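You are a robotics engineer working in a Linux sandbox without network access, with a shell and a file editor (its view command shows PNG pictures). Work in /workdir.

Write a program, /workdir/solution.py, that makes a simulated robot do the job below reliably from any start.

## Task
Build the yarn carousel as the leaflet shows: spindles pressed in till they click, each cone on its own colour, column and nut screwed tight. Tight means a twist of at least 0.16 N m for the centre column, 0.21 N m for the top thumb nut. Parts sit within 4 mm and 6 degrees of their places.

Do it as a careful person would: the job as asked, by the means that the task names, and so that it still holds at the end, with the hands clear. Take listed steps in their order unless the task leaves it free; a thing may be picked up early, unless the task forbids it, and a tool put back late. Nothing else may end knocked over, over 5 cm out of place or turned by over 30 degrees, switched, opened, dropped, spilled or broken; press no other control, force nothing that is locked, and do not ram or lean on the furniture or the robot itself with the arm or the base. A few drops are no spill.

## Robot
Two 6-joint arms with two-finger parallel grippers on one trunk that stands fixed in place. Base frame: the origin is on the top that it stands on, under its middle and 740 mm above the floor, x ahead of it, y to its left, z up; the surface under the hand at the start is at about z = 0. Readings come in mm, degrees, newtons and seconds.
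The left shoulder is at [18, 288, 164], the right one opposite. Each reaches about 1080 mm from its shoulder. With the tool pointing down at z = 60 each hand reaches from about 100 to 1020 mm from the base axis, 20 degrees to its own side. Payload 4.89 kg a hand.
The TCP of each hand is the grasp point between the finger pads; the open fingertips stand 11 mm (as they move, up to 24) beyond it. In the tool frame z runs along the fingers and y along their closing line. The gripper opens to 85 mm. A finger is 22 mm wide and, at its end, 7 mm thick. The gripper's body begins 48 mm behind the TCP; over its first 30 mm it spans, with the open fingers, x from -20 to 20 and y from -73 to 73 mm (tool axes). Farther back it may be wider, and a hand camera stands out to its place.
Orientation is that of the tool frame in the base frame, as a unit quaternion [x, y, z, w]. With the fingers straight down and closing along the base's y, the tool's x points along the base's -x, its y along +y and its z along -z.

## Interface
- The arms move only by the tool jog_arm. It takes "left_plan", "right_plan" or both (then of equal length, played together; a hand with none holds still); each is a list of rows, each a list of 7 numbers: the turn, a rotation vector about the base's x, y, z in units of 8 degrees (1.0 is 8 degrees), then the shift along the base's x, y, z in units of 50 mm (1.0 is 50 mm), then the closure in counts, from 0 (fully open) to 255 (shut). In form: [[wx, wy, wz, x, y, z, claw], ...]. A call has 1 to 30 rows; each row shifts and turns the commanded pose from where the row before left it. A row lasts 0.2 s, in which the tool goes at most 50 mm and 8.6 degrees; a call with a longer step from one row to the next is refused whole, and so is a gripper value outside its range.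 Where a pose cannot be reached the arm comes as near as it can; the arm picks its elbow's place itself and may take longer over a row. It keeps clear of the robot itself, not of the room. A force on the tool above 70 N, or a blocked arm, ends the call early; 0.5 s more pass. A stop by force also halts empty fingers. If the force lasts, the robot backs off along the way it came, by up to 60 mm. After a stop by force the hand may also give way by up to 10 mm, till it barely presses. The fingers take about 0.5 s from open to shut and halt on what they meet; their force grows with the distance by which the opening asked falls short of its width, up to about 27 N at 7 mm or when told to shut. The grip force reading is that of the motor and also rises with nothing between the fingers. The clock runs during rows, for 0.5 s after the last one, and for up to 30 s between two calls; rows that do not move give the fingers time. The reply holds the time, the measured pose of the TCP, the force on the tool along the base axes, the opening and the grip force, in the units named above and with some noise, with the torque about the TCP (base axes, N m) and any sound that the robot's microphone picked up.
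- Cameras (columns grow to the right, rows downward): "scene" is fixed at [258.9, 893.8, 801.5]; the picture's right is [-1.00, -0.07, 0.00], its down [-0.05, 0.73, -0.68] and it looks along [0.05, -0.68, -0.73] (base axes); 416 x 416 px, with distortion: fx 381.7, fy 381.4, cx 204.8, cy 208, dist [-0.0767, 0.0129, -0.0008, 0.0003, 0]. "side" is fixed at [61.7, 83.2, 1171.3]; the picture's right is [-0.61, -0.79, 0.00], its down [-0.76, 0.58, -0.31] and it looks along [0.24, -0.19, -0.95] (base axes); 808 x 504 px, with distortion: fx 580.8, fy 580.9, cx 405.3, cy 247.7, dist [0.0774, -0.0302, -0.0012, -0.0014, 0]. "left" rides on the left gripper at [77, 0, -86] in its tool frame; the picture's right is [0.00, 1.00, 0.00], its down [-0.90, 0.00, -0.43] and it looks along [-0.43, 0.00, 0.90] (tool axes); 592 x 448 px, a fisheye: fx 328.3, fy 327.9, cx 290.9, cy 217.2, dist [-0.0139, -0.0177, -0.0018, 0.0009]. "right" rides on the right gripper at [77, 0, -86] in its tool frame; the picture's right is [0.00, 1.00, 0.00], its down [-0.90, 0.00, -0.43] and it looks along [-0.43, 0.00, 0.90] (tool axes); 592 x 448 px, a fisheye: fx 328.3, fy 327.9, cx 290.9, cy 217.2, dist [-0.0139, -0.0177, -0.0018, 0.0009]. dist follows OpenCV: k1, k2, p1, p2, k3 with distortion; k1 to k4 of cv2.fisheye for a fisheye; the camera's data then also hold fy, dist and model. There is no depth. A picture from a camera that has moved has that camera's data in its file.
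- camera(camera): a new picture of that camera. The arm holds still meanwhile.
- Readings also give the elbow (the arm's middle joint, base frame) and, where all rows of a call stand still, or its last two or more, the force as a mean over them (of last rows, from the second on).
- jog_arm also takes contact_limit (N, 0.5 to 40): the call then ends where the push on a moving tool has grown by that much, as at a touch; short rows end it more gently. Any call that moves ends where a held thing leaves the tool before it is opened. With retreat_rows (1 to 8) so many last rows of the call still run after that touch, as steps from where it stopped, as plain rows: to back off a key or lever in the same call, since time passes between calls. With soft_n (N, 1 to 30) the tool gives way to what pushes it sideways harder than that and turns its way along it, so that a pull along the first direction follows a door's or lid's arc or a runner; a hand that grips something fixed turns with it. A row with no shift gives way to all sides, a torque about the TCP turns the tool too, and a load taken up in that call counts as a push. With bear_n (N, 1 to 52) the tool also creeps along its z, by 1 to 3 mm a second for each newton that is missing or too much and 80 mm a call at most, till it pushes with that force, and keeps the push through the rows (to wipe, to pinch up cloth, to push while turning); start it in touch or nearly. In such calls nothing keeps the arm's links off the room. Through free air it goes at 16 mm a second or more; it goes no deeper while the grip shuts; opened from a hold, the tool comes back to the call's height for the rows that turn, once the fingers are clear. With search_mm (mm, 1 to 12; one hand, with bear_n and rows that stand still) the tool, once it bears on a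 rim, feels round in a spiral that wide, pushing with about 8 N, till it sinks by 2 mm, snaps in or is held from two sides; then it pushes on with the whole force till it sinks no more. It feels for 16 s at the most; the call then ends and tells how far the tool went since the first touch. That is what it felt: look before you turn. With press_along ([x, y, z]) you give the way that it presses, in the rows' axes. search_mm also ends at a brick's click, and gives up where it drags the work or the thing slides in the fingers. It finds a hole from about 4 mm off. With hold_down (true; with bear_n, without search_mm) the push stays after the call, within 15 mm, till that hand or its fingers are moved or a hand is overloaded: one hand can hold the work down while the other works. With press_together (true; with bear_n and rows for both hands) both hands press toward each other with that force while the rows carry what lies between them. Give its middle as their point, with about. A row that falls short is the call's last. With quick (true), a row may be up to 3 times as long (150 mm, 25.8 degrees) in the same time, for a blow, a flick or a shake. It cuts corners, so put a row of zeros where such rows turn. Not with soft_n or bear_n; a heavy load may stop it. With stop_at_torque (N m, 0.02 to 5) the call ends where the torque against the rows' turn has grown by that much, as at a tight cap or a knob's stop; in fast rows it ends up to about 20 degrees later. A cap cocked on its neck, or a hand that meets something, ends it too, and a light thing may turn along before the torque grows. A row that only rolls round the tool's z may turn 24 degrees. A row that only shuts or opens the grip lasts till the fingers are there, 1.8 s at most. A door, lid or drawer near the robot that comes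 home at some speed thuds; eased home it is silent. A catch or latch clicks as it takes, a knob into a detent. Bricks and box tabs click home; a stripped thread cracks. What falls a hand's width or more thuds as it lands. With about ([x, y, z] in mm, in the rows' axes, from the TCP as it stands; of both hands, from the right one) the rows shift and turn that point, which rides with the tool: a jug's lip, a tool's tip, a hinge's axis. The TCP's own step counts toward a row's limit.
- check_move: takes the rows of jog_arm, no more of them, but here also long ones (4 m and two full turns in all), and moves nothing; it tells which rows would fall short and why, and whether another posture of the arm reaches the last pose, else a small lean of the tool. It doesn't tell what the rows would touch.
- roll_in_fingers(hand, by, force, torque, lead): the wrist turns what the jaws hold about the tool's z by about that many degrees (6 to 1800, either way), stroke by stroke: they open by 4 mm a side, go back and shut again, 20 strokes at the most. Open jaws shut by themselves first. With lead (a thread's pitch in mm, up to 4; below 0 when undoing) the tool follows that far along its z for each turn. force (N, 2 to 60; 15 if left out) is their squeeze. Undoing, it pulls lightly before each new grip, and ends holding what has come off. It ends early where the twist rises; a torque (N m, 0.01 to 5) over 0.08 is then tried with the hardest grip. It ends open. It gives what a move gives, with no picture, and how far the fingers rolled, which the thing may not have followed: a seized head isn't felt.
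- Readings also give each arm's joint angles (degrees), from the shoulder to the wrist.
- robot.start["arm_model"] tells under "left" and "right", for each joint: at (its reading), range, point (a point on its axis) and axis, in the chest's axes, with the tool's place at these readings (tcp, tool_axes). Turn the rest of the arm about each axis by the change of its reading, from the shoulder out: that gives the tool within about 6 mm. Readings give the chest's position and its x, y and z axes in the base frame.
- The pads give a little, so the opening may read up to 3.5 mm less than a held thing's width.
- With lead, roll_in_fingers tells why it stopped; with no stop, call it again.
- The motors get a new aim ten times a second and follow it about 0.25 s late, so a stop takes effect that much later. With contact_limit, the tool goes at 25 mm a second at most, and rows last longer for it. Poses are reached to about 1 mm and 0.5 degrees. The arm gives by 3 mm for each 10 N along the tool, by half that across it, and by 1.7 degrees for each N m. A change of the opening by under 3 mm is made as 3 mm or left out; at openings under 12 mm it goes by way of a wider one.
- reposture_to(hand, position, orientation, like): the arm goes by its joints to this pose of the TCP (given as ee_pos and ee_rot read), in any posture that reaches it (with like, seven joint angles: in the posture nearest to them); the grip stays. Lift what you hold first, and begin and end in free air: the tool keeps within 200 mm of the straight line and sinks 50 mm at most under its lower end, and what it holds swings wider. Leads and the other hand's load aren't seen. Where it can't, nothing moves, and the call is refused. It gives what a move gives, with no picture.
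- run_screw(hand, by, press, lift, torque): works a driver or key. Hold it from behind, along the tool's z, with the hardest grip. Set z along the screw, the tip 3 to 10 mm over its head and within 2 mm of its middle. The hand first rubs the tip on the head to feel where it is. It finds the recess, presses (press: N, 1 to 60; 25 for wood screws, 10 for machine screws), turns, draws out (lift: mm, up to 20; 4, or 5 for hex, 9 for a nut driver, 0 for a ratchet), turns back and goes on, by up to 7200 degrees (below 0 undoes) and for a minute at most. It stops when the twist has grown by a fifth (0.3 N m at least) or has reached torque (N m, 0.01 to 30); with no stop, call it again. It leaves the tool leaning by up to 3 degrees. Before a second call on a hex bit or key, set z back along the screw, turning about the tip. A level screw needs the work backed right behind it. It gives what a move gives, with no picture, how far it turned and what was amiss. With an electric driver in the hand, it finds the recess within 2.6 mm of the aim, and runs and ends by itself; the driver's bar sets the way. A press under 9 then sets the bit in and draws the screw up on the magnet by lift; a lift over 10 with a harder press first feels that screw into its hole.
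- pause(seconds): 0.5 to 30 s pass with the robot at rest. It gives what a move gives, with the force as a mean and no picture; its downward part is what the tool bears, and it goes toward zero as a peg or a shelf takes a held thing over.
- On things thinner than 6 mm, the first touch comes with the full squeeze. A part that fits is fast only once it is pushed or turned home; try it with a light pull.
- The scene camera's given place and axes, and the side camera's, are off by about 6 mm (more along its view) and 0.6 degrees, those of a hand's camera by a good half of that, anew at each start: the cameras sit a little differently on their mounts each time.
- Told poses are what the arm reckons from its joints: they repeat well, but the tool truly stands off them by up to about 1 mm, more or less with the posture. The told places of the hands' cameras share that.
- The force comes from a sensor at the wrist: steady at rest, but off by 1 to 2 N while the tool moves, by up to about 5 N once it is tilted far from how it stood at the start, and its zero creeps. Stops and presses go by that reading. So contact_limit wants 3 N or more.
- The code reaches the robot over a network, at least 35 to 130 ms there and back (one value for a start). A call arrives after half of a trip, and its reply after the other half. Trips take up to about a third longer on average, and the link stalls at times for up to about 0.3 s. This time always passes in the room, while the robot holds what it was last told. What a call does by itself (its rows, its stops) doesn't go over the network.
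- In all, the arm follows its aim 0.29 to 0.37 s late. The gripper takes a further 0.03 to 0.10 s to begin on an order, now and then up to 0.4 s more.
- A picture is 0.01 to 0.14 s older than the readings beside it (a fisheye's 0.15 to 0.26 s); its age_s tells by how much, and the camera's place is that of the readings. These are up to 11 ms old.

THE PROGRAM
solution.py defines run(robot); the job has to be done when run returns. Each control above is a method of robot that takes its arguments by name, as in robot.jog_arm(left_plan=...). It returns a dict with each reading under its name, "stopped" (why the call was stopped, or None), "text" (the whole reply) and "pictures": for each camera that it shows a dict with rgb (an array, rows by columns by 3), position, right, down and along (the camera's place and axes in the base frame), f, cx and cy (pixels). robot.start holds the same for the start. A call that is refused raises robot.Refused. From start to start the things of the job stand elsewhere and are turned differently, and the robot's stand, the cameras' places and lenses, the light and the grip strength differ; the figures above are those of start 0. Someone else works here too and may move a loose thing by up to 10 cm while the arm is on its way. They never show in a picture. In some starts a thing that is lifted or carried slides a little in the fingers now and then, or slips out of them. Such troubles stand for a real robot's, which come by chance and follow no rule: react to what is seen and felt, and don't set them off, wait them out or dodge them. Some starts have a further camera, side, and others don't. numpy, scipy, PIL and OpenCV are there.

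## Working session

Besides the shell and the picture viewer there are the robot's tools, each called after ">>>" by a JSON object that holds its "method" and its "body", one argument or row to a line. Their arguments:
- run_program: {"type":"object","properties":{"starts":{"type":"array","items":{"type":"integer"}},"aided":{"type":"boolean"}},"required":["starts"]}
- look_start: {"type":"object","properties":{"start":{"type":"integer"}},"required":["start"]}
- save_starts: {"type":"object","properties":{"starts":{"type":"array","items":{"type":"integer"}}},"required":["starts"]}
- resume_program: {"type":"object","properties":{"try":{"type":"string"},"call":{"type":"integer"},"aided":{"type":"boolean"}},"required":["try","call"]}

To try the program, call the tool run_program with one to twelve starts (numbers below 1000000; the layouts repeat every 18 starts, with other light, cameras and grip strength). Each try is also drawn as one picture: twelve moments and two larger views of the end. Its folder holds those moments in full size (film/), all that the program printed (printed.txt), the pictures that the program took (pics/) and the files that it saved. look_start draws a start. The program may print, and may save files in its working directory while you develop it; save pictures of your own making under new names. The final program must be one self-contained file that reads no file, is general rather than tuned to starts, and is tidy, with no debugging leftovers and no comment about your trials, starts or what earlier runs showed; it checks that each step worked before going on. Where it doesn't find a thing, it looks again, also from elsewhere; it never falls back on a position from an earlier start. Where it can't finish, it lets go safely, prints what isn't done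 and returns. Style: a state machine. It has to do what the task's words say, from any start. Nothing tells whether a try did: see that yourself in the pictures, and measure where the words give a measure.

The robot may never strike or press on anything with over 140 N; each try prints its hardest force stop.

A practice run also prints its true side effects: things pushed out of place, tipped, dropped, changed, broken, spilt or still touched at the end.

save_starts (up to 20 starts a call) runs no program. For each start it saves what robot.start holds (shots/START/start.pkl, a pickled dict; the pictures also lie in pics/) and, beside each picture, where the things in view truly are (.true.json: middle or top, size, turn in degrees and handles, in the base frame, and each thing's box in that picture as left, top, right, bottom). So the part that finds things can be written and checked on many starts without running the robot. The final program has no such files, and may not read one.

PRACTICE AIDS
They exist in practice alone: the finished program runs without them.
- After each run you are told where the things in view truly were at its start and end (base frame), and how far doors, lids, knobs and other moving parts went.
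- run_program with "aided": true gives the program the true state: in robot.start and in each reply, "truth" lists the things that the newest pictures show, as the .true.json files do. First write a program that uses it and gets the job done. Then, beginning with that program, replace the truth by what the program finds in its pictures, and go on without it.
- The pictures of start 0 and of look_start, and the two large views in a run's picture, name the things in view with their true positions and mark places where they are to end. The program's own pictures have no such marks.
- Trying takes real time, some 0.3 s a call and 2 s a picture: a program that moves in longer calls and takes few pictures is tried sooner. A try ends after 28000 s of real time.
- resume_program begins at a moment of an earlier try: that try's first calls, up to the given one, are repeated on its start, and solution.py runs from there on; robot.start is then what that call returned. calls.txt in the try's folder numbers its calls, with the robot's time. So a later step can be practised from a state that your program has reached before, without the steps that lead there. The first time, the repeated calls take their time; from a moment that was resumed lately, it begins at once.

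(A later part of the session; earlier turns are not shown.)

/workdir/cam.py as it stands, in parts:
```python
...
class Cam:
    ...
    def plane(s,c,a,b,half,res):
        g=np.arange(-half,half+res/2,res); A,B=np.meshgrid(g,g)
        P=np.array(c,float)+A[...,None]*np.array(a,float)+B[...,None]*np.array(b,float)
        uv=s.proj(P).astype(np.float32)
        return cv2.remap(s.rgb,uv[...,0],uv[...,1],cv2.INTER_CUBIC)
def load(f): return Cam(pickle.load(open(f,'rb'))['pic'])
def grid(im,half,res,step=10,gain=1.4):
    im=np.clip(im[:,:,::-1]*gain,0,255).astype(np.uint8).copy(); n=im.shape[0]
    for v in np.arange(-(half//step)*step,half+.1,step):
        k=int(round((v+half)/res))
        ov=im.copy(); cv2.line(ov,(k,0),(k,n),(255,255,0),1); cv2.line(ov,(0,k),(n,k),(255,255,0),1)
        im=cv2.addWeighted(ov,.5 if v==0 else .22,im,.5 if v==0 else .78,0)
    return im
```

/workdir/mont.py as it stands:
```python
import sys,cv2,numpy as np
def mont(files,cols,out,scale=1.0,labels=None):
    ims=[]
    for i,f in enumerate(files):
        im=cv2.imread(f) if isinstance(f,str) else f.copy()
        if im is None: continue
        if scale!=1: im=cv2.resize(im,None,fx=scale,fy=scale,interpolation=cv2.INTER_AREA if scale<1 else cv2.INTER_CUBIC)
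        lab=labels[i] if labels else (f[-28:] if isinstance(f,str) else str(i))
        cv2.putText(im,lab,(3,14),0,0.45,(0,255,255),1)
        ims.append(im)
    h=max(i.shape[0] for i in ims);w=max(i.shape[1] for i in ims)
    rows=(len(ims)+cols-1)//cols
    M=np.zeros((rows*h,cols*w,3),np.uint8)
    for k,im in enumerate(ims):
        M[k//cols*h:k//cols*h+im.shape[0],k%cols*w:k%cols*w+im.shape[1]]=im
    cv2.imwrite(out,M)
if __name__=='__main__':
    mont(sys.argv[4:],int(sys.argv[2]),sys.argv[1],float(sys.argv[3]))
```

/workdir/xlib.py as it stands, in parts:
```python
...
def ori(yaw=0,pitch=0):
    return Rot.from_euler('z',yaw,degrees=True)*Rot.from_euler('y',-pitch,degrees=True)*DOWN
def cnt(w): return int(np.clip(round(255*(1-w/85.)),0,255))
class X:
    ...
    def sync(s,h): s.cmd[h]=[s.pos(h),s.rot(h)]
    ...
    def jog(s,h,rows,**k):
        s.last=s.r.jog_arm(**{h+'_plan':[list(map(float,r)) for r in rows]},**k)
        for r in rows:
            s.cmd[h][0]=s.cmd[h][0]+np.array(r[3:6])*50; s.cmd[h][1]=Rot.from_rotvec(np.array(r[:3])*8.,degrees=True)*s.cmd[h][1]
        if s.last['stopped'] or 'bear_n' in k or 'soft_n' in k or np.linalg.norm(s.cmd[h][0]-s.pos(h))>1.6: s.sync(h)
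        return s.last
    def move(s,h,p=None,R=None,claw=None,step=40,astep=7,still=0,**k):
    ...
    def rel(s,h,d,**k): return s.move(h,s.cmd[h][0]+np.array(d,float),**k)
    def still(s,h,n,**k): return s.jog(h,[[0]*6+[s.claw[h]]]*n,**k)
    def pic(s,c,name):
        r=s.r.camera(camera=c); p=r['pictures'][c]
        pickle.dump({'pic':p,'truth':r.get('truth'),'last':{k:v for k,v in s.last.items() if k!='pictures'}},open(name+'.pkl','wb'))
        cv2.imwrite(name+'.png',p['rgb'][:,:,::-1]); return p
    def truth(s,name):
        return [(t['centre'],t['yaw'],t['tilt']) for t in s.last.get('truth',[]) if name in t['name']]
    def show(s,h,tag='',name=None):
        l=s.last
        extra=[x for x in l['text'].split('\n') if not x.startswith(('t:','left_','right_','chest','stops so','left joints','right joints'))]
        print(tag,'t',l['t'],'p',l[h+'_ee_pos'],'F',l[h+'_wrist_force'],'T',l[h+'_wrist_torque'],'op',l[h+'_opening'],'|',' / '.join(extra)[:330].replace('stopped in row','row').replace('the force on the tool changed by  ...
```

>>> {"method": "resume_program", "body": {
  "try": "011_start0",
  "call": 153,
  "aided": true
}}

```text
start 0: the program ran to its end; ended at 464 s after 40 calls; force stops 0; side effects: none; picture: runs/012_start0/film.png
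truly, at the start (base frame, mm): iron foot middle [372.0, 73.0, 34.0], turned -5.0 degrees; thrust ring middle [326.0, 562.0, 4.0], turned -24.0 degrees; turntable middle [250.0, 345.0, 17.0], turned -84.0 degrees; yarn cone middle [218.0, 33.0, 32.0], turned -105.0 degrees; yarn cone middle [137.0, -294.0, 32.0], turned 117.0 degrees; yarn cone middle [634.0, -176.0, 32.0], turned -30.0 degrees; yarn cone middle [254.0, -335.0, 32.0], turned 9.0 degrees; yarn cone middle [109.0, 68.0, 32.0], turned -72.0 degrees; yarn cone middle [133.0, -111.0, 32.0], turned -108.0 degrees; yarn guide middle [549.0, 450.0, 8.0], turned 4.0 degrees; felt needle pad middle [336.0, -129.0, 8.0], turned -169.0 degrees; centre column middle [463.0, 314.0, 64.0], turned -33.0 degrees; cone spindle middle [420.0, -115.0, 56.0], turned 8.0 degrees; cone spindle middle [426.0, -156.0, 56.0], turned 8.0 degrees; cone spindle middle [432.0, -198.0, 56.0], turned 8.0 degrees; cone spindle middle [438.0, -239.0, 56.0], turned 8.0 degrees
truly, at the end (base frame, mm): iron foot middle [371.0, 73.0, 34.0], turned -5.0 degrees; turntable middle [371.0, 73.0, 37.0], turned -83.0 degrees; yarn cone middle [495.0, 32.0, 16.0], turned -101.0 degrees; yarn cone middle [137.0, -294.0, 32.0], turned 117.0 degrees; yarn cone middle [634.0, -176.0, 32.0], turned -30.0 degrees; yarn cone middle [254.0, -335.0, 32.0], turned 9.0 degrees; yarn cone middle [109.0, 68.0, 32.0], turned -72.0 degrees; yarn cone middle [133.0, -111.0, 32.0], turned -108.0 degrees; yarn guide middle [371.0, 73.0, 148.0], turned 0.0 degrees; felt needle pad middle [371.0, 73.0, 164.0], turned -170.0 degrees; centre column middle [371.0, 73.0, 119.0], turned -33.0 degrees; cone spindle middle [428.0, 49.0, 69.0], turned 17.0 degrees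; cone spindle middle [314.0, 97.0, 68.0], turned 14.0 degrees; cone spindle middle [432.0, -198.0, 56.0], turned 8.0 degrees; cone spindle middle [438.0, -239.0, 56.0], turned 8.0 degrees; cone spindle middle [444.0, -281.0, 56.0], turned 8.0 degrees
1 p [372.9, 69.8, 207.0] F [-0.4, -0.3, -1.0] T [0.04, -0.04, -0.01] op 0.0 |  [([371.0, 73.0, 119.0], -33.0, 0)]
[([371.0, 73.0, 34.0], -5.0, 0)] [([371.0, 73.0, 148.0], 0.0, 0)] 17.6
tw t 442.8 p [372.9, 69.8, 207.0] F [-0.4, -0.1, -0.6] T [0.03, -0.03, -0.01] op 0.0 |  [([371.0, 73.0, 119.0], -33.0, 0)]
[([371.0, 73.0, 34.0], -5.0, 0)] [([371.0, 73.0, 148.0], 0.0, 0)] 19.7
tw t 444.5 p [372.9, 69.7, 207.0] F [-0.4, -0.1, -0.2] T [0.01, -0.03, 0.0] op 0.0 |  [([371.0, 73.0, 119.0], -33.0, 0)]
[([371.0, 73.0, 34.0], -5.0, 0)] [([371.0, 73.0, 148.0], 0.0, 0)] 21.6
tw t 446.2 p [372.9, 69.7, 207.0] F [-0.7, -0.2, -0.3] T [0.03, -0.09, -0.01] op 0.0 |  [([371.0, 73.0, 119.0], -33.0, 0)]
[([371.0, 73.0, 34.0], -5.0, 0)] [([371.0, 73.0, 148.0], 0.0, 0)] 23.6
tw t 447.9 p [372.9, 69.7, 207.0] F [-0.3, -0.3, -0.5] T [0.03, -0.04, -0.01] op 0.0 |  [([371.0, 73.0, 119.0], -33.0, 0)]
[([371.0, 73.0, 34.0], -5.0, 0)] [([371.0, 73.0, 148.0], 0.0, 0)] 25.6
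tw t 449.6 p [372.9, 69.7, 207.0] F [-0.4, 0.0, -0.6] T [-0.01, -0.04, 0.0] op 0.0 |  [([371.0, 73.0, 119.0], -33.0, 0)]
[([371.0, 73.0, 34.0], -5.0, 0)] [([371.0, 73.0, 148.0], 0.0, 0)] 27.5
tw t 451.3 p [372.9, 69.7, 207.0] F [-0.1, -0.1, -0.3] T [0.0, 0.02, -0.01] op 0.0 |  [([371.0, 73.0, 119.0], -33.0, 0)]
[([371.0, 73.0, 34.0], -5.0, 0)] [([371.0, 73.0, 148.0], 0.0, 0)] 29.5
tw t 453.0 p [372.8, 69.7, 207.0] F [-0.4, 0.3, -0.6] T [-0.05, -0.02, -0.01] op 0.0 |  [([371.0, 73.0, 119.0], -33.0, 0)]
[([371.0, 73.0, 34.0], -5.0, 0)] [([371.0, 73.0, 148.0], 0.0, 0)] 31.5
tw t 454.7 p [372.8, 69.7, 207.0] F [-0.5, -0.2, -0.4] T [0.02, -0.05, 0.0] op 0.0 |  [([371.0, 73.0, 119.0], -33.0, 0)]
[([371.0, 73.0, 34.0], -5.0, 0)] [([371.0, 73.0, 148.0], 0.0, 0)] 33.8
tw t 456.4 p [372.8, 69.7, 207.0] F [-0.6, 0.0, -0.6] T [0.0, -0.07, -0.01] op 0.0 |  [([371.0, 73.0, 119.0], -33.0, 0)]
[([371.0, 73.0, 34.0], -5.0, 0)] [([371.0, 73.0, 148.0], 0.0, 0)] 35.9
tw t 458.1 p [372.8, 69.7, 207.0] F [-0.4, -0.1, -1.1] T [0.0, -0.04, -0.01] op 0.0 |  [([371.0, 73.0, 119.0], -33.0, 0)]
[([371.0, 73.0, 34.0], -5.0, 0)] [([371.0, 73.0, 148.0], 0.0, 0)] 37.8
tw t 459.8 p [372.8, 69.6, 207.0] F [-0.3, 0.0, -0.9] T [-0.01, -0.02, 0.0] op 0.0 |  [([371.0, 73.0, 119.0], -33.0, 0)]
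[([371.0, 73.0, 34.0], -5.0, 0)] [([371.0, 73.0, 148.0], 0.0, 0)] 39.8
tw t 461.5 p [372.8, 69.6, 207.0] F [-0.4, -0.4, -0.3] T [0.04, -0.06, -0.01] op 0.0 |  [([371.0, 73.0, 119.0], -33.0, 0)]
[([371.0, 73.0, 34.0], -5.0, 0)] [([371.0, 73.0, 148.0], 0.0, 0)] 41.8
```

```bash
cd /workdir; R=$(ls -d runs/* | tail -1); head -c 3000 $R/printed.txt; python3 mont.py v/a.png 4 0.7 $R/nut_held.png $R/nut_above.png $R/nut_done.png $R/nut_on.png
```

```text
grip t 393.0 p [62.0, -90.9, 26.1] F [-0.5, 0.4, -0.2] T [-0.06, -0.07, 0.01] op 31.3 |  
turned t 396.6 p [61.8, -90.8, 25.8] F [-0.4, 0.0, -0.6] T [0.01, -0.05, 0.01] op 45.6 |  
grip2 t 397.7 p [61.7, -90.9, 25.6] F [-0.4, 0.3, -0.5] T [-0.05, -0.04, 0.01] op 32.0 |  
grip3 t 402.4 p [61.7, -91.0, 26.0] F [-0.7, -0.2, -0.4] T [0.03, -0.09, 0.0] op 31.3 |  
above t 410.0 p [371.4, 72.4, 212.6] F [-0.6, -0.2, -0.2] T [0.03, -0.07, 0.01] op 0.0 |  
search t 428.0 p [373.0, 69.8, 207.0] F [1.4, 3.0, 4.1] T [0.05, 0.01, -0.03] op 0.0 | the right tool went since the first touch: [1.8, -2.5, 0.0] 
roll t 430.2 p [373.0, 69.8, 207.0] F [-0.3, -0.1, -0.7] T [-0.02, -0.01, -0.02] op 0.0 | fingers rolled: 0.0 / strokes: 0 / stopped: the jaws are shut, and hold nothing [([371.0, 73.0, 119.0], -33.0, 0)]
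13.6 [([371.0, 73.0, 34.0], -5.0, 0)] [([371.0, 73.0, 148.0], 0.0, 0)] [([371.0, 73.0, 164.0], -170.0, 0)]
roll t 432.4 p [373.0, 69.8, 207.0] F [-0.1, 0.1, -0.6] T [-0.02, 0.02, -0.02] op 0.0 | fingers rolled: 0.0 / strokes: 0 / stopped: the jaws are shut, and hold nothing [([371.0, 73.0, 119.0], -33.0, 0)]
13.6 [([371.0, 73.0, 34.0], -5.0, 0)] [([371.0, 73.0, 148.0], 0.0, 0)] [([371.0, 73.0, 164.0], -170.0, 0)]
roll t 434.6 p [373.0, 69.8, 207.0] F [-0.3, 0.3, -0.6] T [-0.05, -0.02, -0.01] op 0.0 | fingers rolled: 0.0 / strokes: 0 / stopped: the jaws are shut, and hold nothing [([371.0, 73.0, 119.0], -33.0, 0)]
13.6 [([371.0, 73.0, 34.0], -5.0, 0)] [([371.0, 73.0, 148.0], 0.0, 0)] [([371.0, 73.0, 164.0], -170.0, 0)]
roll t 436.8 p [373.0, 69.8, 207.0] F [0.0, 0.1, -0.5] T [-0.01, 0.04, -0.01] op 0.0 | fingers rolled: 0.0 / strokes: 0 / stopped: the jaws are shut, and hold nothing [([371.0, 73.0, 119.0], -33.0, 0)]
13.6 [([371.0, 73.0, 34.0], -5.0, 0)] [([371.0, 73.0, 148.0], 0.0, 0)] [([371.0, 73.0, 164.0], -170.0, 0)]
tw t 439.4 p [373.0, 69.8, 207.0] F [-0.4, 0.1, -0.4] T [-0.02, -0.02, 0.0] op 0.0 |  [([371.0, 73.0, 119.0], -33.0, 0)]
[([371.0, 73.0, 34.0], -5.0, 0)] [([371.0, 73.0, 148.0], 0.0, 0)] 15.6
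tw t 441.1 p [372.9, 69.8, 207.0] F [-0.4, -0.3, -1.0] T [0.04, -0.04, -0.01] op 0.0 |  [([371.0, 73.0, 119.0], -33.0, 0)]
[([371.0, 73.0, 34.0], -5.0, 0)] [([371.0, 73.0, 148.0], 0.0, 0)] 17.6
tw t 442.8 p [372.9, 69.8, 207.0] F [-0.4, -0.1, -0.6] T [0.03, -0.03, -0.01] op 0.0 |  [([371.0, 73.0, 119.0], -33.0, 0)]
[([371.0, 73.0, 34.0], -5.0, 0)] [([371.0, 73.0, 148.0], 0.0, 0)] 19.7
tw t 444.5 p [372.9, 69.7, 207.0] F [-0.4, -0.1, -0.2] T [0.01, -0.03, 0.0] op 0.0 |  [([371.0, 73.0, 119.0], -33.0, 0)]
[([371.0, 73.0, 34.0], -5.0, 0)] [([371.0, 73.0, 148.0], 0.0, 0)] 21.6
tw t 446.2 p [372.9, 69.7, 207.0] F [-0.7, -0.2, -0.3] T [0.03, -0.09, -0.01] op 0.0 |  [([371.0, 73.0, 119.0], -33.0, 0)]
[([371.0, 73.0, 34.0], -5.0, 0)] [([371.0, 73.0, 148.0], 0.0, 0)] 23.6
tw t 447.9 p [372.9, 69.7, 207.0] F [-0.3, -0.3, -0.5] T [0.03, -0.04, -0.01] op 0.0 |  [([371.0, 73.0, 119.0], -33.0, 0)]
[([371.0, 73.0, 34.0], -5.0, 0)] [([371.0, 73.0, 148.0], 0.0, 0)] 25
```

View /workdir/v/a.png

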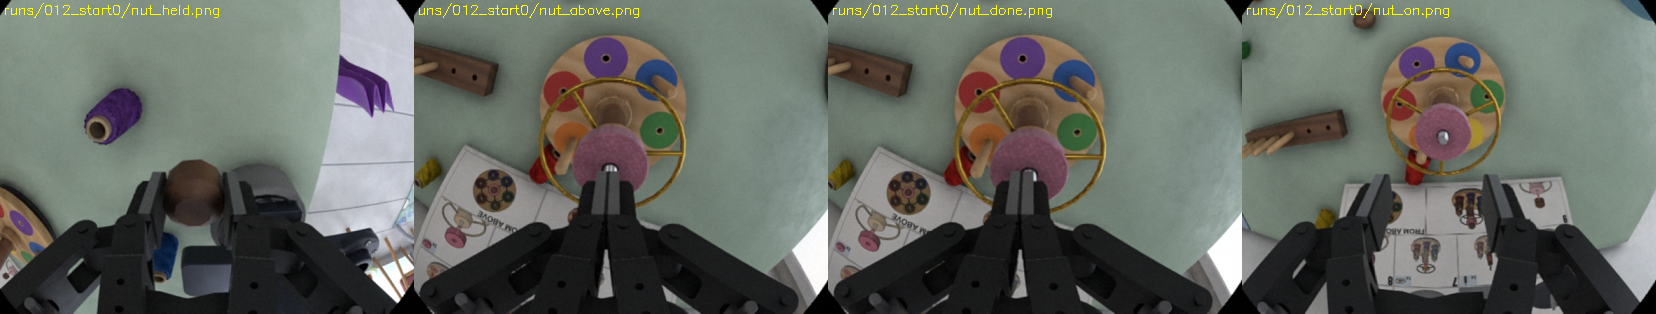

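```bash
cd /workdir; sed -n 150,172p runs/012_start0/calls.txt | tr '\n' ';'
cat xlib.py > solution.py; cat >> solution.py <<'E'
def run(robot):
    x=X(robot,{'left':cnt(50),'right':255}); h='right'
    x.show(h,'resume')
    x.move(h,[200,-100,280],ori(60)); x.show(h,'c1'); x.move(h,[371,72.5,280],ori(0)); x.show(h,'c2'); print(x.last['stopped'])
    x.pic(h,'after'); x.still(h,3); x.show(h,'after'); x.pic('side','side')
E
```

```text
150 382.4 s camera;151 385.0 s jog_arm;152 386.7 s jog_arm;153 388.0 s jog_arm;154 389.6 s jog_arm;155 391.2 s jog_arm;156 393.0 s jog_arm;157 394.1 s jog_arm;158 396.6 s jog_arm;159 397.7 s jog_arm;160 398.8 s jog_arm;161 401.3 s jog_arm;162 402.4 s jog_arm;163 403.7 s jog_arm;164 403.7 s camera;165 405.7 s jog_arm;166 407.2 s jog_arm;167 408.7 s jog_arm;168 410.0 s jog_arm;169 410.1 s camera;170 428.0 s jog_arm;171 430.2 s roll_in_fingers;172 432.4 s roll_in_fingers;
```

>>> {"method": "resume_program", "body": {
  "try": "012_start0",
  "call": 163,
  "aided": true
}}

```text
start 0: the program ran to its end; ended at 410 s after 5 calls; force stops 0; side effects: carousel knob is still touched; picture: runs/013_start0/film.png
truly, at the start (base frame, mm): iron foot middle [372.0, 73.0, 34.0], turned -5.0 degrees; thrust ring middle [326.0, 562.0, 4.0], turned -24.0 degrees; turntable middle [250.0, 345.0, 17.0], turned -84.0 degrees; yarn cone middle [218.0, 33.0, 32.0], turned -105.0 degrees; yarn cone middle [137.0, -294.0, 32.0], turned 117.0 degrees; yarn cone middle [634.0, -176.0, 32.0], turned -30.0 degrees; yarn cone middle [254.0, -335.0, 32.0], turned 9.0 degrees; yarn cone middle [109.0, 68.0, 32.0], turned -72.0 degrees; yarn cone middle [133.0, -111.0, 32.0], turned -108.0 degrees; yarn guide middle [549.0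, 450.0, 8.0], turned 4.0 degrees; felt needle pad middle [336.0, -129.0, 8.0], turned -169.0 degrees; centre column middle [463.0, 314.0, 64.0], turned -33.0 degrees; cone spindle middle [420.0, -115.0, 56.0], turned 8.0 degrees; cone spindle middle [426.0, -156.0, 56.0], turned 8.0 degrees; cone spindle middle [432.0, -198.0, 56.0], turned 8.0 degrees; cone spindle middle [438.0, -239.0, 56.0], turned 8.0 degrees
truly, at the end (base frame, mm): iron foot middle [371.0, 73.0, 34.0], turned -5.0 degrees; turntable middle [371.0, 73.0, 37.0], turned -83.0 degrees; yarn cone middle [495.0, 32.0, 16.0], turned -101.0 degrees; yarn cone middle [137.0, -294.0, 32.0], turned 117.0 degrees; yarn cone middle [634.0, -176.0, 32.0], turned -30.0 degrees; yarn cone middle [254.0, -335.0, 32.0], turned 9.0 degrees; yarn cone middle [109.0, 68.0, 32.0], turned -72.0 degrees; yarn cone middle [133.0, -111.0, 32.0], turned -108.0 degrees; yarn guide middle [371.0, 73.0, 148.0], turned 0.0 degrees; felt needle pad middle [371.0, 73.0, 164.0], turned -170.0 degrees; centre column middle [371.0, 73.0, 119.0], turned -33.0 degrees; cone spindle middle [428.0, 49.0, 69.0], turned 17.0 degrees; cone spindle middle [314.0, 97.0, 68.0], turned 14.0 degrees; cone spindle middle [432.0, -198.0, 56.0], turned 8.0 degrees; cone spindle middle [438.0, -239.0, 56.0], turned 8.0 degrees; cone spindle middle [444.0, -281.0, 56.0], turned 8.0 degrees
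resume t 403.7 p [61.9, -90.9, 125.8] F [-0.2, -0.1, -0.5] T [0.01, -0.02, -0.01] op 31.3 |  
c1 t 405.6 p [200.1, -99.8, 280.4] F [-0.3, -0.1, -0.8] T [0.01, -0.03, 0.0] op 31.3 |  
c2 t 408.1 p [370.9, 72.8, 279.4] F [-0.1, 0.0, -0.7] T [0.0, -0.01, 0.0] op 31.3 |  
None
after t 409.5 p [370.8, 72.6, 279.6] F [-0.4, 0.0, -1.0] T [0.0, -0.05, -0.01] op 31.3 |
```

```bash
cd /workdir; tail -3 runs/013_start0/calls.txt
cat xlib.py > solution.py; cat >> solution.py <<'E'
def run(robot):
    x=X(robot,{'left':cnt(50),'right':255}); h='right'
    x.move(h,[371,72.5,222]); x.move(h,[371,72.5,213],step=4); x.show(h,'above'); x.pic(h,'nut_above')
    if x.last['right_opening']<20: return
    x.still(h,10,bear_n=5,search_mm=4); x.show(h,'search')
    for k in range(4):
        x.last=robot.roll_in_fingers(hand=h,by=720,force=20,torque=0.25,lead=1.25); x.sync(h); x.show(h,'roll','column'); print(x.last['right_joint angles'][-1],x.truth('foot'),x.truth('guide'),x.truth('pad'))
        if 'stopped' in x.last['text']: break
    x.pic(h,'nut_done'); x.move(h,claw=255)
    for k in range(12):
        x.jog(h,[[0,0,-1/8.,0,0,0,255]]*2+[[0,0,0,0,0,0,255]]*3); l=x.last; print(l['right_wrist_torque'][2],l['right_opening'],l['right_joint angles'][-1],x.truth('foot')[0][1],x.truth('column')[0][1],x.truth('guide')[0][1],l.get('heard'))
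    x.move(h,claw=cnt(50)); x.rel(h,[0,0,60]); x.pic(h,'nut_on')
    x.move(h,[254,-335,260],ori(0),claw=cnt(56)); x.move(h,[254,-335,100]); x.move(h,[254,-335,62],step=10); x.move(h,claw=255); x.show(h,'cone grip')
    x.move(h,[254,-335,120]); x.pic(h,'cone_held')
E
```

```text
166 408.1 s camera
167 409.5 s jog_arm
168 409.5 s camera
```

>>> {"method": "resume_program", "body": {
  "try": "013_start0",
  "call": 165,
  "aided": true
}}

```text
start 0: the program ran to its end; ended at 631 s after 31 calls; force stops 0; side effects: none; picture: runs/014_start0/film.png
truly, at the start (base frame, mm): iron foot middle [372.0, 73.0, 34.0], turned -5.0 degrees; thrust ring middle [326.0, 562.0, 4.0], turned -24.0 degrees; turntable middle [250.0, 345.0, 17.0], turned -84.0 degrees; yarn cone middle [218.0, 33.0, 32.0], turned -105.0 degrees; yarn cone middle [137.0, -294.0, 32.0], turned 117.0 degrees; yarn cone middle [634.0, -176.0, 32.0], turned -30.0 degrees; yarn cone middle [254.0, -335.0, 32.0], turned 9.0 degrees; yarn cone middle [109.0, 68.0, 32.0], turned -72.0 degrees; yarn cone middle [133.0, -111.0, 32.0], turned -108.0 degrees; yarn guide middle [549.0, 450.0, 8.0], turned 4.0 degrees; felt needle pad middle [336.0, -129.0, 8.0], turned -169.0 degrees; centre column middle [463.0, 314.0, 64.0], turned -33.0 degrees; cone spindle middle [420.0, -115.0, 56.0], turned 8.0 degrees; cone spindle middle [426.0, -156.0, 56.0], turned 8.0 degrees; cone spindle middle [432.0, -198.0, 56.0], turned 8.0 degrees; cone spindle middle [438.0, -239.0, 56.0], turned 8.0 degrees
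truly, at the end (base frame, mm): iron foot middle [371.0, 73.0, 34.0], turned -5.0 degrees; turntable middle [371.0, 73.0, 37.0], turned -83.0 degrees; yarn cone middle [495.0, 32.0, 16.0], turned -101.0 degrees; yarn cone middle [137.0, -294.0, 32.0], turned 117.0 degrees; yarn cone middle [634.0, -176.0, 32.0], turned -30.0 degrees; yarn cone middle [254.0, -335.0, 32.0], turned 9.0 degrees; yarn cone middle [109.0, 68.0, 32.0], turned -72.0 degrees; yarn cone middle [133.0, -111.0, 32.0], turned -108.0 degrees; yarn guide middle [371.0, 73.0, 148.0], turned -1.0 degrees; felt needle pad middle [371.0, 73.0, 164.0], turned -170.0 degrees; centre column middle [371.0, 73.0, 119.0], turned -33.0 degrees; cone spindle middle [428.0, 48.0, 69.0], turned 16.0 degrees; cone spindle middle [314.0, 97.0, 68.0], turned 14.0 degrees; cone spindle middle [432.0, -198.0, 56.0], turned 8.0 degrees; cone spindle middle [438.0, -239.0, 56.0], turned 8.0 degrees; cone spindle middle [444.0, -281.0, 56.0], turned 8.0 degrees
above t 410.5 p [370.8, 72.8, 213.9] F [-0.6, 0.3, -0.4] T [-0.05, -0.09, 0.01] op 31.3 |  
search t 425.6 p [370.8, 72.8, 205.2] F [0.1, -0.4, 0.3] T [0.07, -0.03, 0.01] op 31.3 | the right tool went since the first touch: [-0.5, -0.2, 0.0] / row 10 (right hand): it sank and bears again, or is held from two sides; the commanded pose is now the measured one 
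roll t 478.7 p [371.5, 72.9, 204.1] F [-0.4, -0.4, -1.1] T [0.05, -0.05, 0.0] op 47.3 | fingers rolled: 720.0 / strokes: 6 [([371.0, 73.0, 119.0], -33.0, 0)]
44.4 [([371.0, 73.0, 34.0], -5.0, 0)] [([371.0, 73.0, 148.0], 0.0, 0)] [([371.0, 73.0, 164.0], -170.0, 0)]
roll t 531.8 p [371.3, 73.1, 201.5] F [-0.7, -0.3, -1.2] T [0.05, -0.11, -0.01] op 47.3 | fingers rolled: 720.0 / strokes: 6 [([371.0, 73.0, 119.0], -33.0, 0)]
43.8 [([371.0, 73.0, 34.0], -5.0, 0)] [([371.0, 73.0, 148.0], 0.0, 0)] [([371.0, 73.0, 164.0], -170.0, 0)]
roll t 585.2 p [370.8, 73.1, 199.5] F [-0.5, 0.1, -0.8] T [0.0, -0.07, 0.01] op 47.3 | fingers rolled: 720.0 / strokes: 6 [([371.0, 73.0, 119.0], -33.0, 0)]
43.5 [([371.0, 73.0, 34.0], -5.0, 0)] [([371.0, 73.0, 148.0], 0.0, 0)] [([371.0, 73.0, 164.0], -170.0, 0)]
roll t 598.8 p [370.7, 73.1, 199.5] F [-0.4, 0.0, -0.8] T [0.0, -0.04, 0.0] op 47.3 | fingers rolled: 28.0 / strokes: 2 / stopped: the twist at the wrist rose to the torque asked for [([371.0, 73.0, 119.0], -33.0, 0)]
19.9 [([371.0, 73.0, 34.0], -5.0, 0)] [([371.0, 73.0, 148.0], 0.0, 0)] [([371.0, 73.0, 164.0], -170.0, 0)]
0.15 32.0 21.6 -5.0 -33.0 -1.0 None
0.16 32.0 23.8 -5.0 -33.0 -1.0 None
0.16 32.0 25.6 -5.0 -33.0 -1.0 None
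0.15 32.0 27.6 -5.0 -33.0 -1.0 None
0.14 32.0 29.5 -5.0 -33.0 -1.0 None
0.15 32.0 31.8 -5.0 -33.0 -1.0 None
0.14 32.0 33.7 -5.0 -33.0 -1.0 None
0.14 32.0 35.6 -5.0 -33.0 -1.0 None
0.11 31.6 37.8 -5.0 -33.0 -1.0 None
0.08 31.6 39.8 -5.0 -33.0 -1.0 None
0.12 31.6 41.8 -5.0 -33.0 -1.0 None
0.15 31.3 43.7 -5.0 -33.0 -1.0 None
cone grip t 630.1 p [254.6, -335.6, 118.3] F [-0.1, 0.2, -0.5] T [-0.02, 0.02, 0.0] op 0.0 |
```

```bash
cd /workdir; sed -n 166,176p runs/014_start0/calls.txt| tr '\n' ';'
cat xlib.py > solution.py; cat >> solution.py <<'E'
def run(robot):
    x=X(robot,{'left':cnt(50),'right':255}); h='right'
    print(x.last['text'][-300:])
    x.move(h,claw=255); x.show(h,'shut'); x.pic(h,'n0'); print(x.last['right_gripper_force'])
    for k in range(30):
        x.jog(h,[[0,0,-1.5/8.,0,0,0,255]]*2+[[0,0,0,0,0,0,255]]*2); l=x.last; print(l['right_wrist_torque'],l['right_wrist_force'],l['right_opening'],l['right_gripper_force'],l['right_joint angles'][-1],l.get('heard'))
        if k in (2,5,8): x.pic(h,'n%d'%k)
    for t in (0.25,0.35,0.5):
        x.last=robot.roll_in_fingers(hand=h,by=120,force=30,torque=t,lead=1.25); x.sync(h); x.show(h,'roll','column'); print(x.last['right_joint angles'][-1])
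E
```

```text
166 409.2 s jog_arm;167 410.5 s jog_arm;168 410.5 s camera;169 425.6 s jog_arm;170 478.7 s roll_in_fingers;171 531.8 s roll_in_fingers;172 585.2 s roll_in_fingers;173 598.8 s roll_in_fingers;174 598.9 s camera;175 600.6 s jog_arm;176 602.3 s jog_arm;
```

>>> {"method": "resume_program", "body": {
  "try": "014_start0",
  "call": 173,
  "aided": true
}}

```text
start 0: the program ran to its end; ended at 710 s after 38 calls; force stops 0; side effects: none; picture: runs/015_start0/film.png
truly, at the start (base frame, mm): iron foot middle [372.0, 73.0, 34.0], turned -5.0 degrees; thrust ring middle [326.0, 562.0, 4.0], turned -24.0 degrees; turntable middle [250.0, 345.0, 17.0], turned -84.0 degrees; yarn cone middle [218.0, 33.0, 32.0], turned -105.0 degrees; yarn cone middle [137.0, -294.0, 32.0], turned 117.0 degrees; yarn cone middle [634.0, -176.0, 32.0], turned -30.0 degrees; yarn cone middle [254.0, -335.0, 32.0], turned 9.0 degrees; yarn cone middle [109.0, 68.0, 32.0], turned -72.0 degrees; yarn cone middle [133.0, -111.0, 32.0], turned -108.0 degrees; yarn guide middle [549.0, 450.0, 8.0], turned 4.0 degrees; felt needle pad middle [336.0, -129.0, 8.0], turned -169.0 degrees; centre column middle [463.0, 314.0, 64.0], turned -33.0 degrees; cone spindle middle [420.0, -115.0, 56.0], turned 8.0 degrees; cone spindle middle [426.0, -156.0, 56.0], turned 8.0 degrees; cone spindle middle [432.0, -198.0, 56.0], turned 8.0 degrees; cone spindle middle [438.0, -239.0, 56.0], turned 8.0 degrees
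truly, at the end (base frame, mm): iron foot middle [371.0, 73.0, 34.0], turned -6.0 degrees; turntable middle [371.0, 72.0, 37.0], turned -83.0 degrees; yarn cone middle [495.0, 32.0, 16.0], turned -101.0 degrees; yarn cone middle [137.0, -294.0, 32.0], turned 117.0 degrees; yarn cone middle [634.0, -176.0, 32.0], turned -30.0 degrees; yarn cone middle [254.0, -335.0, 32.0], turned 9.0 degrees; yarn cone middle [109.0, 68.0, 32.0], turned -72.0 degrees; yarn cone middle [133.0, -111.0, 32.0], turned -108.0 degrees; yarn guide middle [371.0, 73.0, 148.0], turned -1.0 degrees; felt needle pad middle [371.0, 72.0, 164.0], turned -170.0 degrees; centre column middle [371.0, 73.0, 119.0], turned -33.0 degrees; cone spindle middle [428.0, 48.0, 69.0], turned 16.0 degrees; cone spindle middle [314.0, 97.0, 68.0], turned 14.0 degrees; cone spindle middle [432.0, -198.0, 56.0], turned 8.0 degrees; cone spindle middle [438.0, -239.0, 56.0], turned 8.0 degrees; cone spindle middle [444.0, -281.0, 56.0], turned 8.0 degrees
ist at the wrist rose to the torque asked for
shut t 600.5 p [370.8, 72.8, 199.6] F [-0.3, -0.1, -0.6] T [-0.01, -0.03, -0.02] op 32.0 |  
26.9
[-0.02, -0.03, 0.15] [-0.5, 0.0, -0.3] 32.0 26.4 22.7 None
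[0.02, -0.04, 0.17] [-0.6, 0.1, -0.7] 32.0 26.6 25.8 None
[0.01, 0.01, 0.17] [-0.2, 0.0, -0.6] 32.0 26.3 28.7 None
[0.03, 0.05, 0.17] [-0.2, 0.2, -0.8] 32.0 26.9 31.4 None
[-0.04, -0.02, 0.13] [-0.6, 0.2, -0.8] 32.0 27.3 34.8 None
[-0.03, 0.01, 0.13] [-0.2, 0.2, -0.9] 31.6 26.8 37.6 None
[-0.01, -0.02, 0.14] [0.1, 0.3, -0.2] 31.6 25.7 40.7 None
[-0.02, -0.09, 0.13] [-1.1, -0.1, 0.4] 31.3 24.7 43.7 None
[0.02, -0.03, 0.14] [-1.1, -0.4, -0.6] 31.6 24.8 46.5 None
[-0.03, -0.01, 0.21] [-0.1, 0.0, -0.1] 31.6 24.4 49.5 None
[0.02, -0.04, 0.18] [-0.6, 0.0, -0.7] 31.6 24.8 52.5 None
[0.09, -0.03, 0.24] [-0.2, -0.7, -0.9] 31.6 25.3 55.5 None
[-0.08, 0.0, 0.17] [-1.1, 0.2, -1.0] 31.6 25.8 58.5 None
[0.13, -0.08, 0.23] [-0.3, 0.1, -0.8] 31.6 25.4 61.4 None
[0.0, -0.06, 0.2] [-0.7, -0.2, -1.0] 31.6 25.8 64.7 None
[0.03, 0.05, 0.23] [-0.2, -0.1, -0.8] 31.6 25.9 67.3 None
[0.02, -0.02, 0.19] [-0.7, 0.9, -0.8] 32.0 26.2 70.3 None
[-0.09, -0.03, 0.23] [1.2, -0.7, -0.9] 32.0 26.9 73.3 None
[-0.04, 0.08, 0.18] [-0.1, -0.4, -0.5] 32.0 26.3 76.4 None
[0.04, -0.05, 0.18] [-0.1, 0.6, -0.7] 32.0 26.4 79.5 None
[0.05, -0.03, 0.16] [-0.3, 0.1, -1.1] 31.6 26.3 82.5 None
[0.03, -0.06, 0.13] [-0.4, 0.1, -1.2] 31.6 26.0 85.6 None
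[0.01, 0.01, 0.08] [-0.2, 0.1, -1.3] 31.6 25.4 88.8 None
[-0.02, -0.02, 0.15] [-0.4, 0.2, -0.7] 31.6 25.1 91.4 None
[0.0, -0.02, 0.21] [-0.4, 0.4, -1.0] 31.3 24.3 94.2 None
[-0.01, -0.01, 0.33] [-0.1, 0.1, -0.7] 31.3 24.7 97.0 None
[0.06, -0.13, 0.34] [0.0, 0.4, -0.8] 31.3 24.7 100.0 None
[0.04, 0.07, 0.01] [0.4, 3.3, -1.1] 31.3 25.3 103.5 None
[0.0, 0.01, 0.02] [0.4, 3.9, -0.7] 31.3 25.5 106.5 None
[0.07, 0.11, 0.02] [0.5, 3.3, -0.8] 31.3 25.2 109.4 None
roll t 669.8 p [371.2, 72.7, 197.8] F [-0.2, 0.3, -0.8] T [-0.03, -0.01, -0.02] op 47.3 | fingers rolled: 41.0 / strokes: 3 / stopped: the twist at the wrist rose to the torque asked for [([371.0, 73.0, 119.0], -33.0, 0)]
38.3
roll t 682.0 p [371.3, 72.6, 197.9] F [0.1, 0.3, -0.7] T [-0.03, 0.03, -0.02] op 46.2 | fingers rolled: 0.0 / strokes: 2 / stopped: the twist at the wrist rose to the torque asked for [([371.0, 73.0, 119.0], -33.0, 0)]
38.5
roll t 710.4 p [368.4, 72.3, 197.5] F [-0.7, 0.6, -0.7] T [-0.08, -0.08, -0.01] op 47.3 | fingers rolled: 120.0 / strokes: 4 [([371.0, 73.0, 119.0], -33.0, 0)]
39.0
```

```bash
cd /workdir; R=$(ls -d runs/* | tail -1); head -c 1500 $R/printed.txt; python3 - <<E
import cv2,numpy as np
from mont import mont
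mont([np.clip(cv2.imread('$R/n%d.png'%k)[190:350,215:375]*1.8,0,255).astype(np.uint8) for k in (0,2,5,8)],4,'v/a.png',2.5)
E
```

```text
force: 0.1
right_joint angles: [44.8, 13.6, 0.0, 96.7, 110.3, 90.7, 19.9]
right_elbow: [126.0, -345.0, 577.0]
chest position: [0.0, 0.1, 163.9]
chest axes: [[1.0, 0.0, 0.0], [0.0, 1.0, 0.0], [0.0, 0.0, 1.0]]
fingers rolled: 28.0
strokes: 2
stopped: the twist at the wrist rose to the torque asked for
shut t 600.5 p [370.8, 72.8, 199.6] F [-0.3, -0.1, -0.6] T [-0.01, -0.03, -0.02] op 32.0 |  
26.9
[-0.02, -0.03, 0.15] [-0.5, 0.0, -0.3] 32.0 26.4 22.7 None
[0.02, -0.04, 0.17] [-0.6, 0.1, -0.7] 32.0 26.6 25.8 None
[0.01, 0.01, 0.17] [-0.2, 0.0, -0.6] 32.0 26.3 28.7 None
[0.03, 0.05, 0.17] [-0.2, 0.2, -0.8] 32.0 26.9 31.4 None
[-0.04, -0.02, 0.13] [-0.6, 0.2, -0.8] 32.0 27.3 34.8 None
[-0.03, 0.01, 0.13] [-0.2, 0.2, -0.9] 31.6 26.8 37.6 None
[-0.01, -0.02, 0.14] [0.1, 0.3, -0.2] 31.6 25.7 40.7 None
[-0.02, -0.09, 0.13] [-1.1, -0.1, 0.4] 31.3 24.7 43.7 None
[0.02, -0.03, 0.14] [-1.1, -0.4, -0.6] 31.6 24.8 46.5 None
[-0.03, -0.01, 0.21] [-0.1, 0.0, -0.1] 31.6 24.4 49.5 None
[0.02, -0.04, 0.18] [-0.6, 0.0, -0.7] 31.6 24.8 52.5 None
[0.09, -0.03, 0.24] [-0.2, -0.7, -0.9] 31.6 25.3 55.5 None
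[-0.08, 0.0, 0.17] [-1.1, 0.2, -1.0] 31.6 25.8 58.5 None
[0.13, -0.08, 0.23] [-0.3, 0.1, -0.8] 31.6 25.4 61.4 None
[0.0, -0.06, 0.2] [-0.7, -0.2, -1.0] 31.6 25.8 64.7 None
[0.03, 0.05, 0.23] [-0.2, -0.1, -0.8] 31.6 25.9 67.3 None
[0.02, -0.02, 0.19] [-0.7, 0.9, -0.8] 32.0 26.2 70.3 None
[-0.09, -0.03, 0.23] [1.2, -0.7, -0.9] 32.0 26.9 73.3 None
[-0.04, 0.08, 0.18] [-0.1, -0.4, -0.5] 32.0 26.3 76.4 
```

View /workdir/v/a.png

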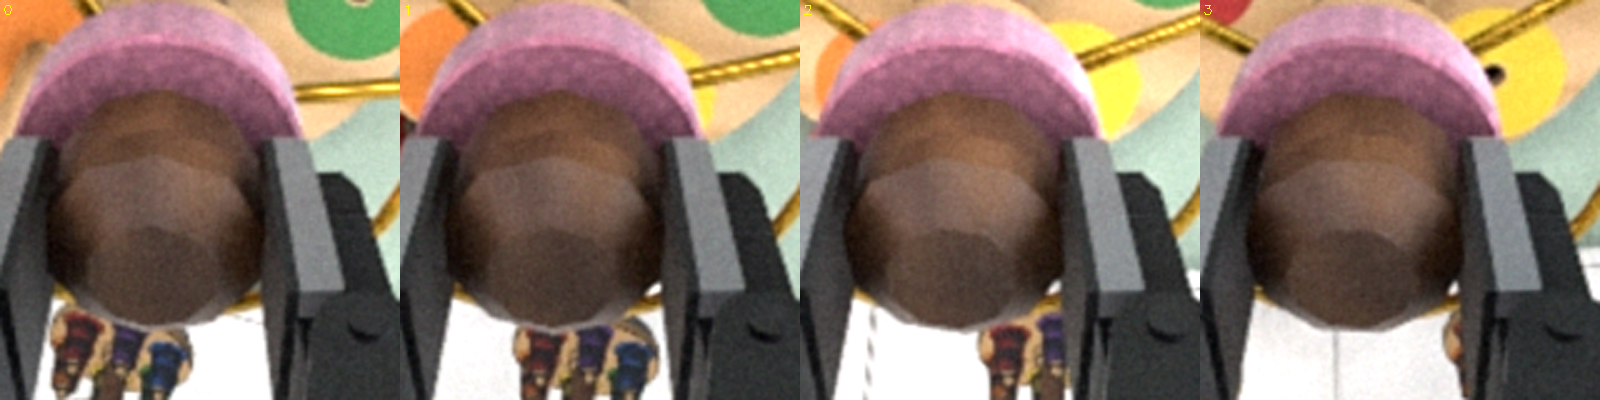

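```bash
cd /workdir
cat xlib.py > solution.py; cat >> solution.py <<'E'
def run(robot):
    x=X(robot)
    x.move('left',[450,150,400],ori(0)); x.move('right',[450,-400,400],ori(0))
    x.move('left',[380,60,250],ori(0),still=3)
    x.move('right',[380,-190,300],ori(90,60),still=3); x.show('right'); x.pic('right','hand_a')
    x.move('left',None,ori(90),still=3); x.pic('right','hand_b'); x.move('left',claw=cnt(30),still=3); x.pic('right','hand_c')
    x.move('left',[450,450,400],ori(0),claw=0)
    x.move('right',[150,-200,200],ori(110,30),still=3); x.show('right'); x.pic('right','pole_a')
    x.move('right',[300,-200,350],ori(90,0)); x.move('right',[280,0,220],ori(180,35),still=3); x.show('right'); x.pic('right','pole_b')
    x.move('right',[300,-200,350],ori(90,0)); x.move('right',[600,-330,200],ori(90,45),still=3); x.show('right'); x.pic('right','easel_a')
E
```

```text
(no output)
```

>>> {"method": "run_program", "body": {
  "starts": [0],
  "aided": true
}}

```text
start 0: the program ran to its end; ended at 34 s after 18 calls; force stops 0; side effects: none; picture: runs/016_start0/film.png
truly, at the start (base frame, mm): iron foot middle [372.0, 73.0, 34.0], turned -5.0 degrees; thrust ring middle [326.0, 562.0, 4.0], turned -24.0 degrees; turntable middle [250.0, 345.0, 17.0], turned -84.0 degrees; yarn cone middle [218.0, 33.0, 32.0], turned -105.0 degrees; yarn cone middle [137.0, -294.0, 32.0], turned 117.0 degrees; yarn cone middle [634.0, -176.0, 32.0], turned -30.0 degrees; yarn cone middle [254.0, -335.0, 32.0], turned 9.0 degrees; yarn cone middle [109.0, 68.0, 32.0], turned -72.0 degrees; yarn cone middle [133.0, -111.0, 32.0], turned -108.0 degrees; yarn guide middle [549.0, 450.0, 8.0], turned 4.0 degrees; felt needle pad middle [336.0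, -129.0, 8.0], turned -169.0 degrees; centre column middle [463.0, 314.0, 64.0], turned -33.0 degrees; cone spindle middle [420.0, -115.0, 56.0], turned 8.0 degrees; cone spindle middle [426.0, -156.0, 56.0], turned 8.0 degrees; cone spindle middle [432.0, -198.0, 56.0], turned 8.0 degrees; cone spindle middle [438.0, -239.0, 56.0], turned 8.0 degrees
truly, at the end (base frame, mm): iron foot middle [372.0, 73.0, 34.0], turned -5.0 degrees; thrust ring middle [326.0, 562.0, 4.0], turned -24.0 degrees; turntable middle [250.0, 345.0, 17.0], turned -84.0 degrees; yarn cone middle [218.0, 33.0, 32.0], turned -105.0 degrees; yarn cone middle [137.0, -294.0, 32.0], turned 117.0 degrees; yarn cone middle [634.0, -176.0, 32.0], turned -30.0 degrees; yarn cone middle [254.0, -335.0, 32.0], turned 9.0 degrees; yarn cone middle [109.0, 68.0, 32.0], turned -72.0 degrees; yarn cone middle [133.0, -111.0, 32.0], turned -108.0 degrees; yarn guide middle [549.0, 450.0, 8.0], turned 4.0 degrees; felt needle pad middle [336.0, -129.0, 8.0], turned -169.0 degrees; centre column middle [463.0, 314.0, 64.0], turned -33.0 degrees; cone spindle middle [420.0, -115.0, 56.0], turned 8.0 degrees; cone spindle middle [426.0, -156.0, 56.0], turned 8.0 degrees; cone spindle middle [432.0, -198.0, 56.0], turned 8.0 degrees; cone spindle middle [438.0, -239.0, 56.0], turned 8.0 degrees
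 t 9.8 p [379.2, -190.3, 299.9] F [-1.4, -5.6, -0.6] T [0.45, -0.12, -0.15] op 85.3 |  
 t 21.1 p [188.7, -198.0, 216.9] F [-0.6, -3.0, -0.7] T [0.39, -0.05, -0.1] op 85.3 | right hand out of reach, approached as far as the arm can: row 6 (row 6: the arm would meet the robot's body; short by 7.0 mm and 1.0 degrees) 
 t 27.1 p [281.3, -0.4, 219.9] F [-0.4, -1.2, 0.5] T [0.2, -0.06, -0.14] op 85.3 |  
 t 33.8 p [600.7, -329.6, 199.7] F [-1.5, -4.1, -0.6] T [0.46, -0.15, -0.13] op 85.3 |
```

```bash
cd /workdir; R=$(ls -d runs/* | tail -1); python3 - <<E
from cam import *
from mont import mont
R='$R/'
def v(f,c,a,half,step=20):
    C=load(R+f+'.pkl'); return grid(C.plane(c,a,[0,0,-1],half,half/250),half,half/250,step,2.0)
mont([v('hand_a',[380,60,330],[1,0,0],140),v('hand_b',[380,60,330],[1,0,0],140),v('hand_c',[380,60,330],[1,0,0],140),v('pole_a',[0,0,100],[1,0,0],200),v('pole_b',[0,0,100],[0,1,0],200),v('easel_a',[620,-110,120],[1,0,0],200)],3,'v/a.png',labels=['hand z330 x380 g20','hand','hand','pole x0 z100','pole y0 z100','easel x620 z120'])
E
```

```text
(no output)
```

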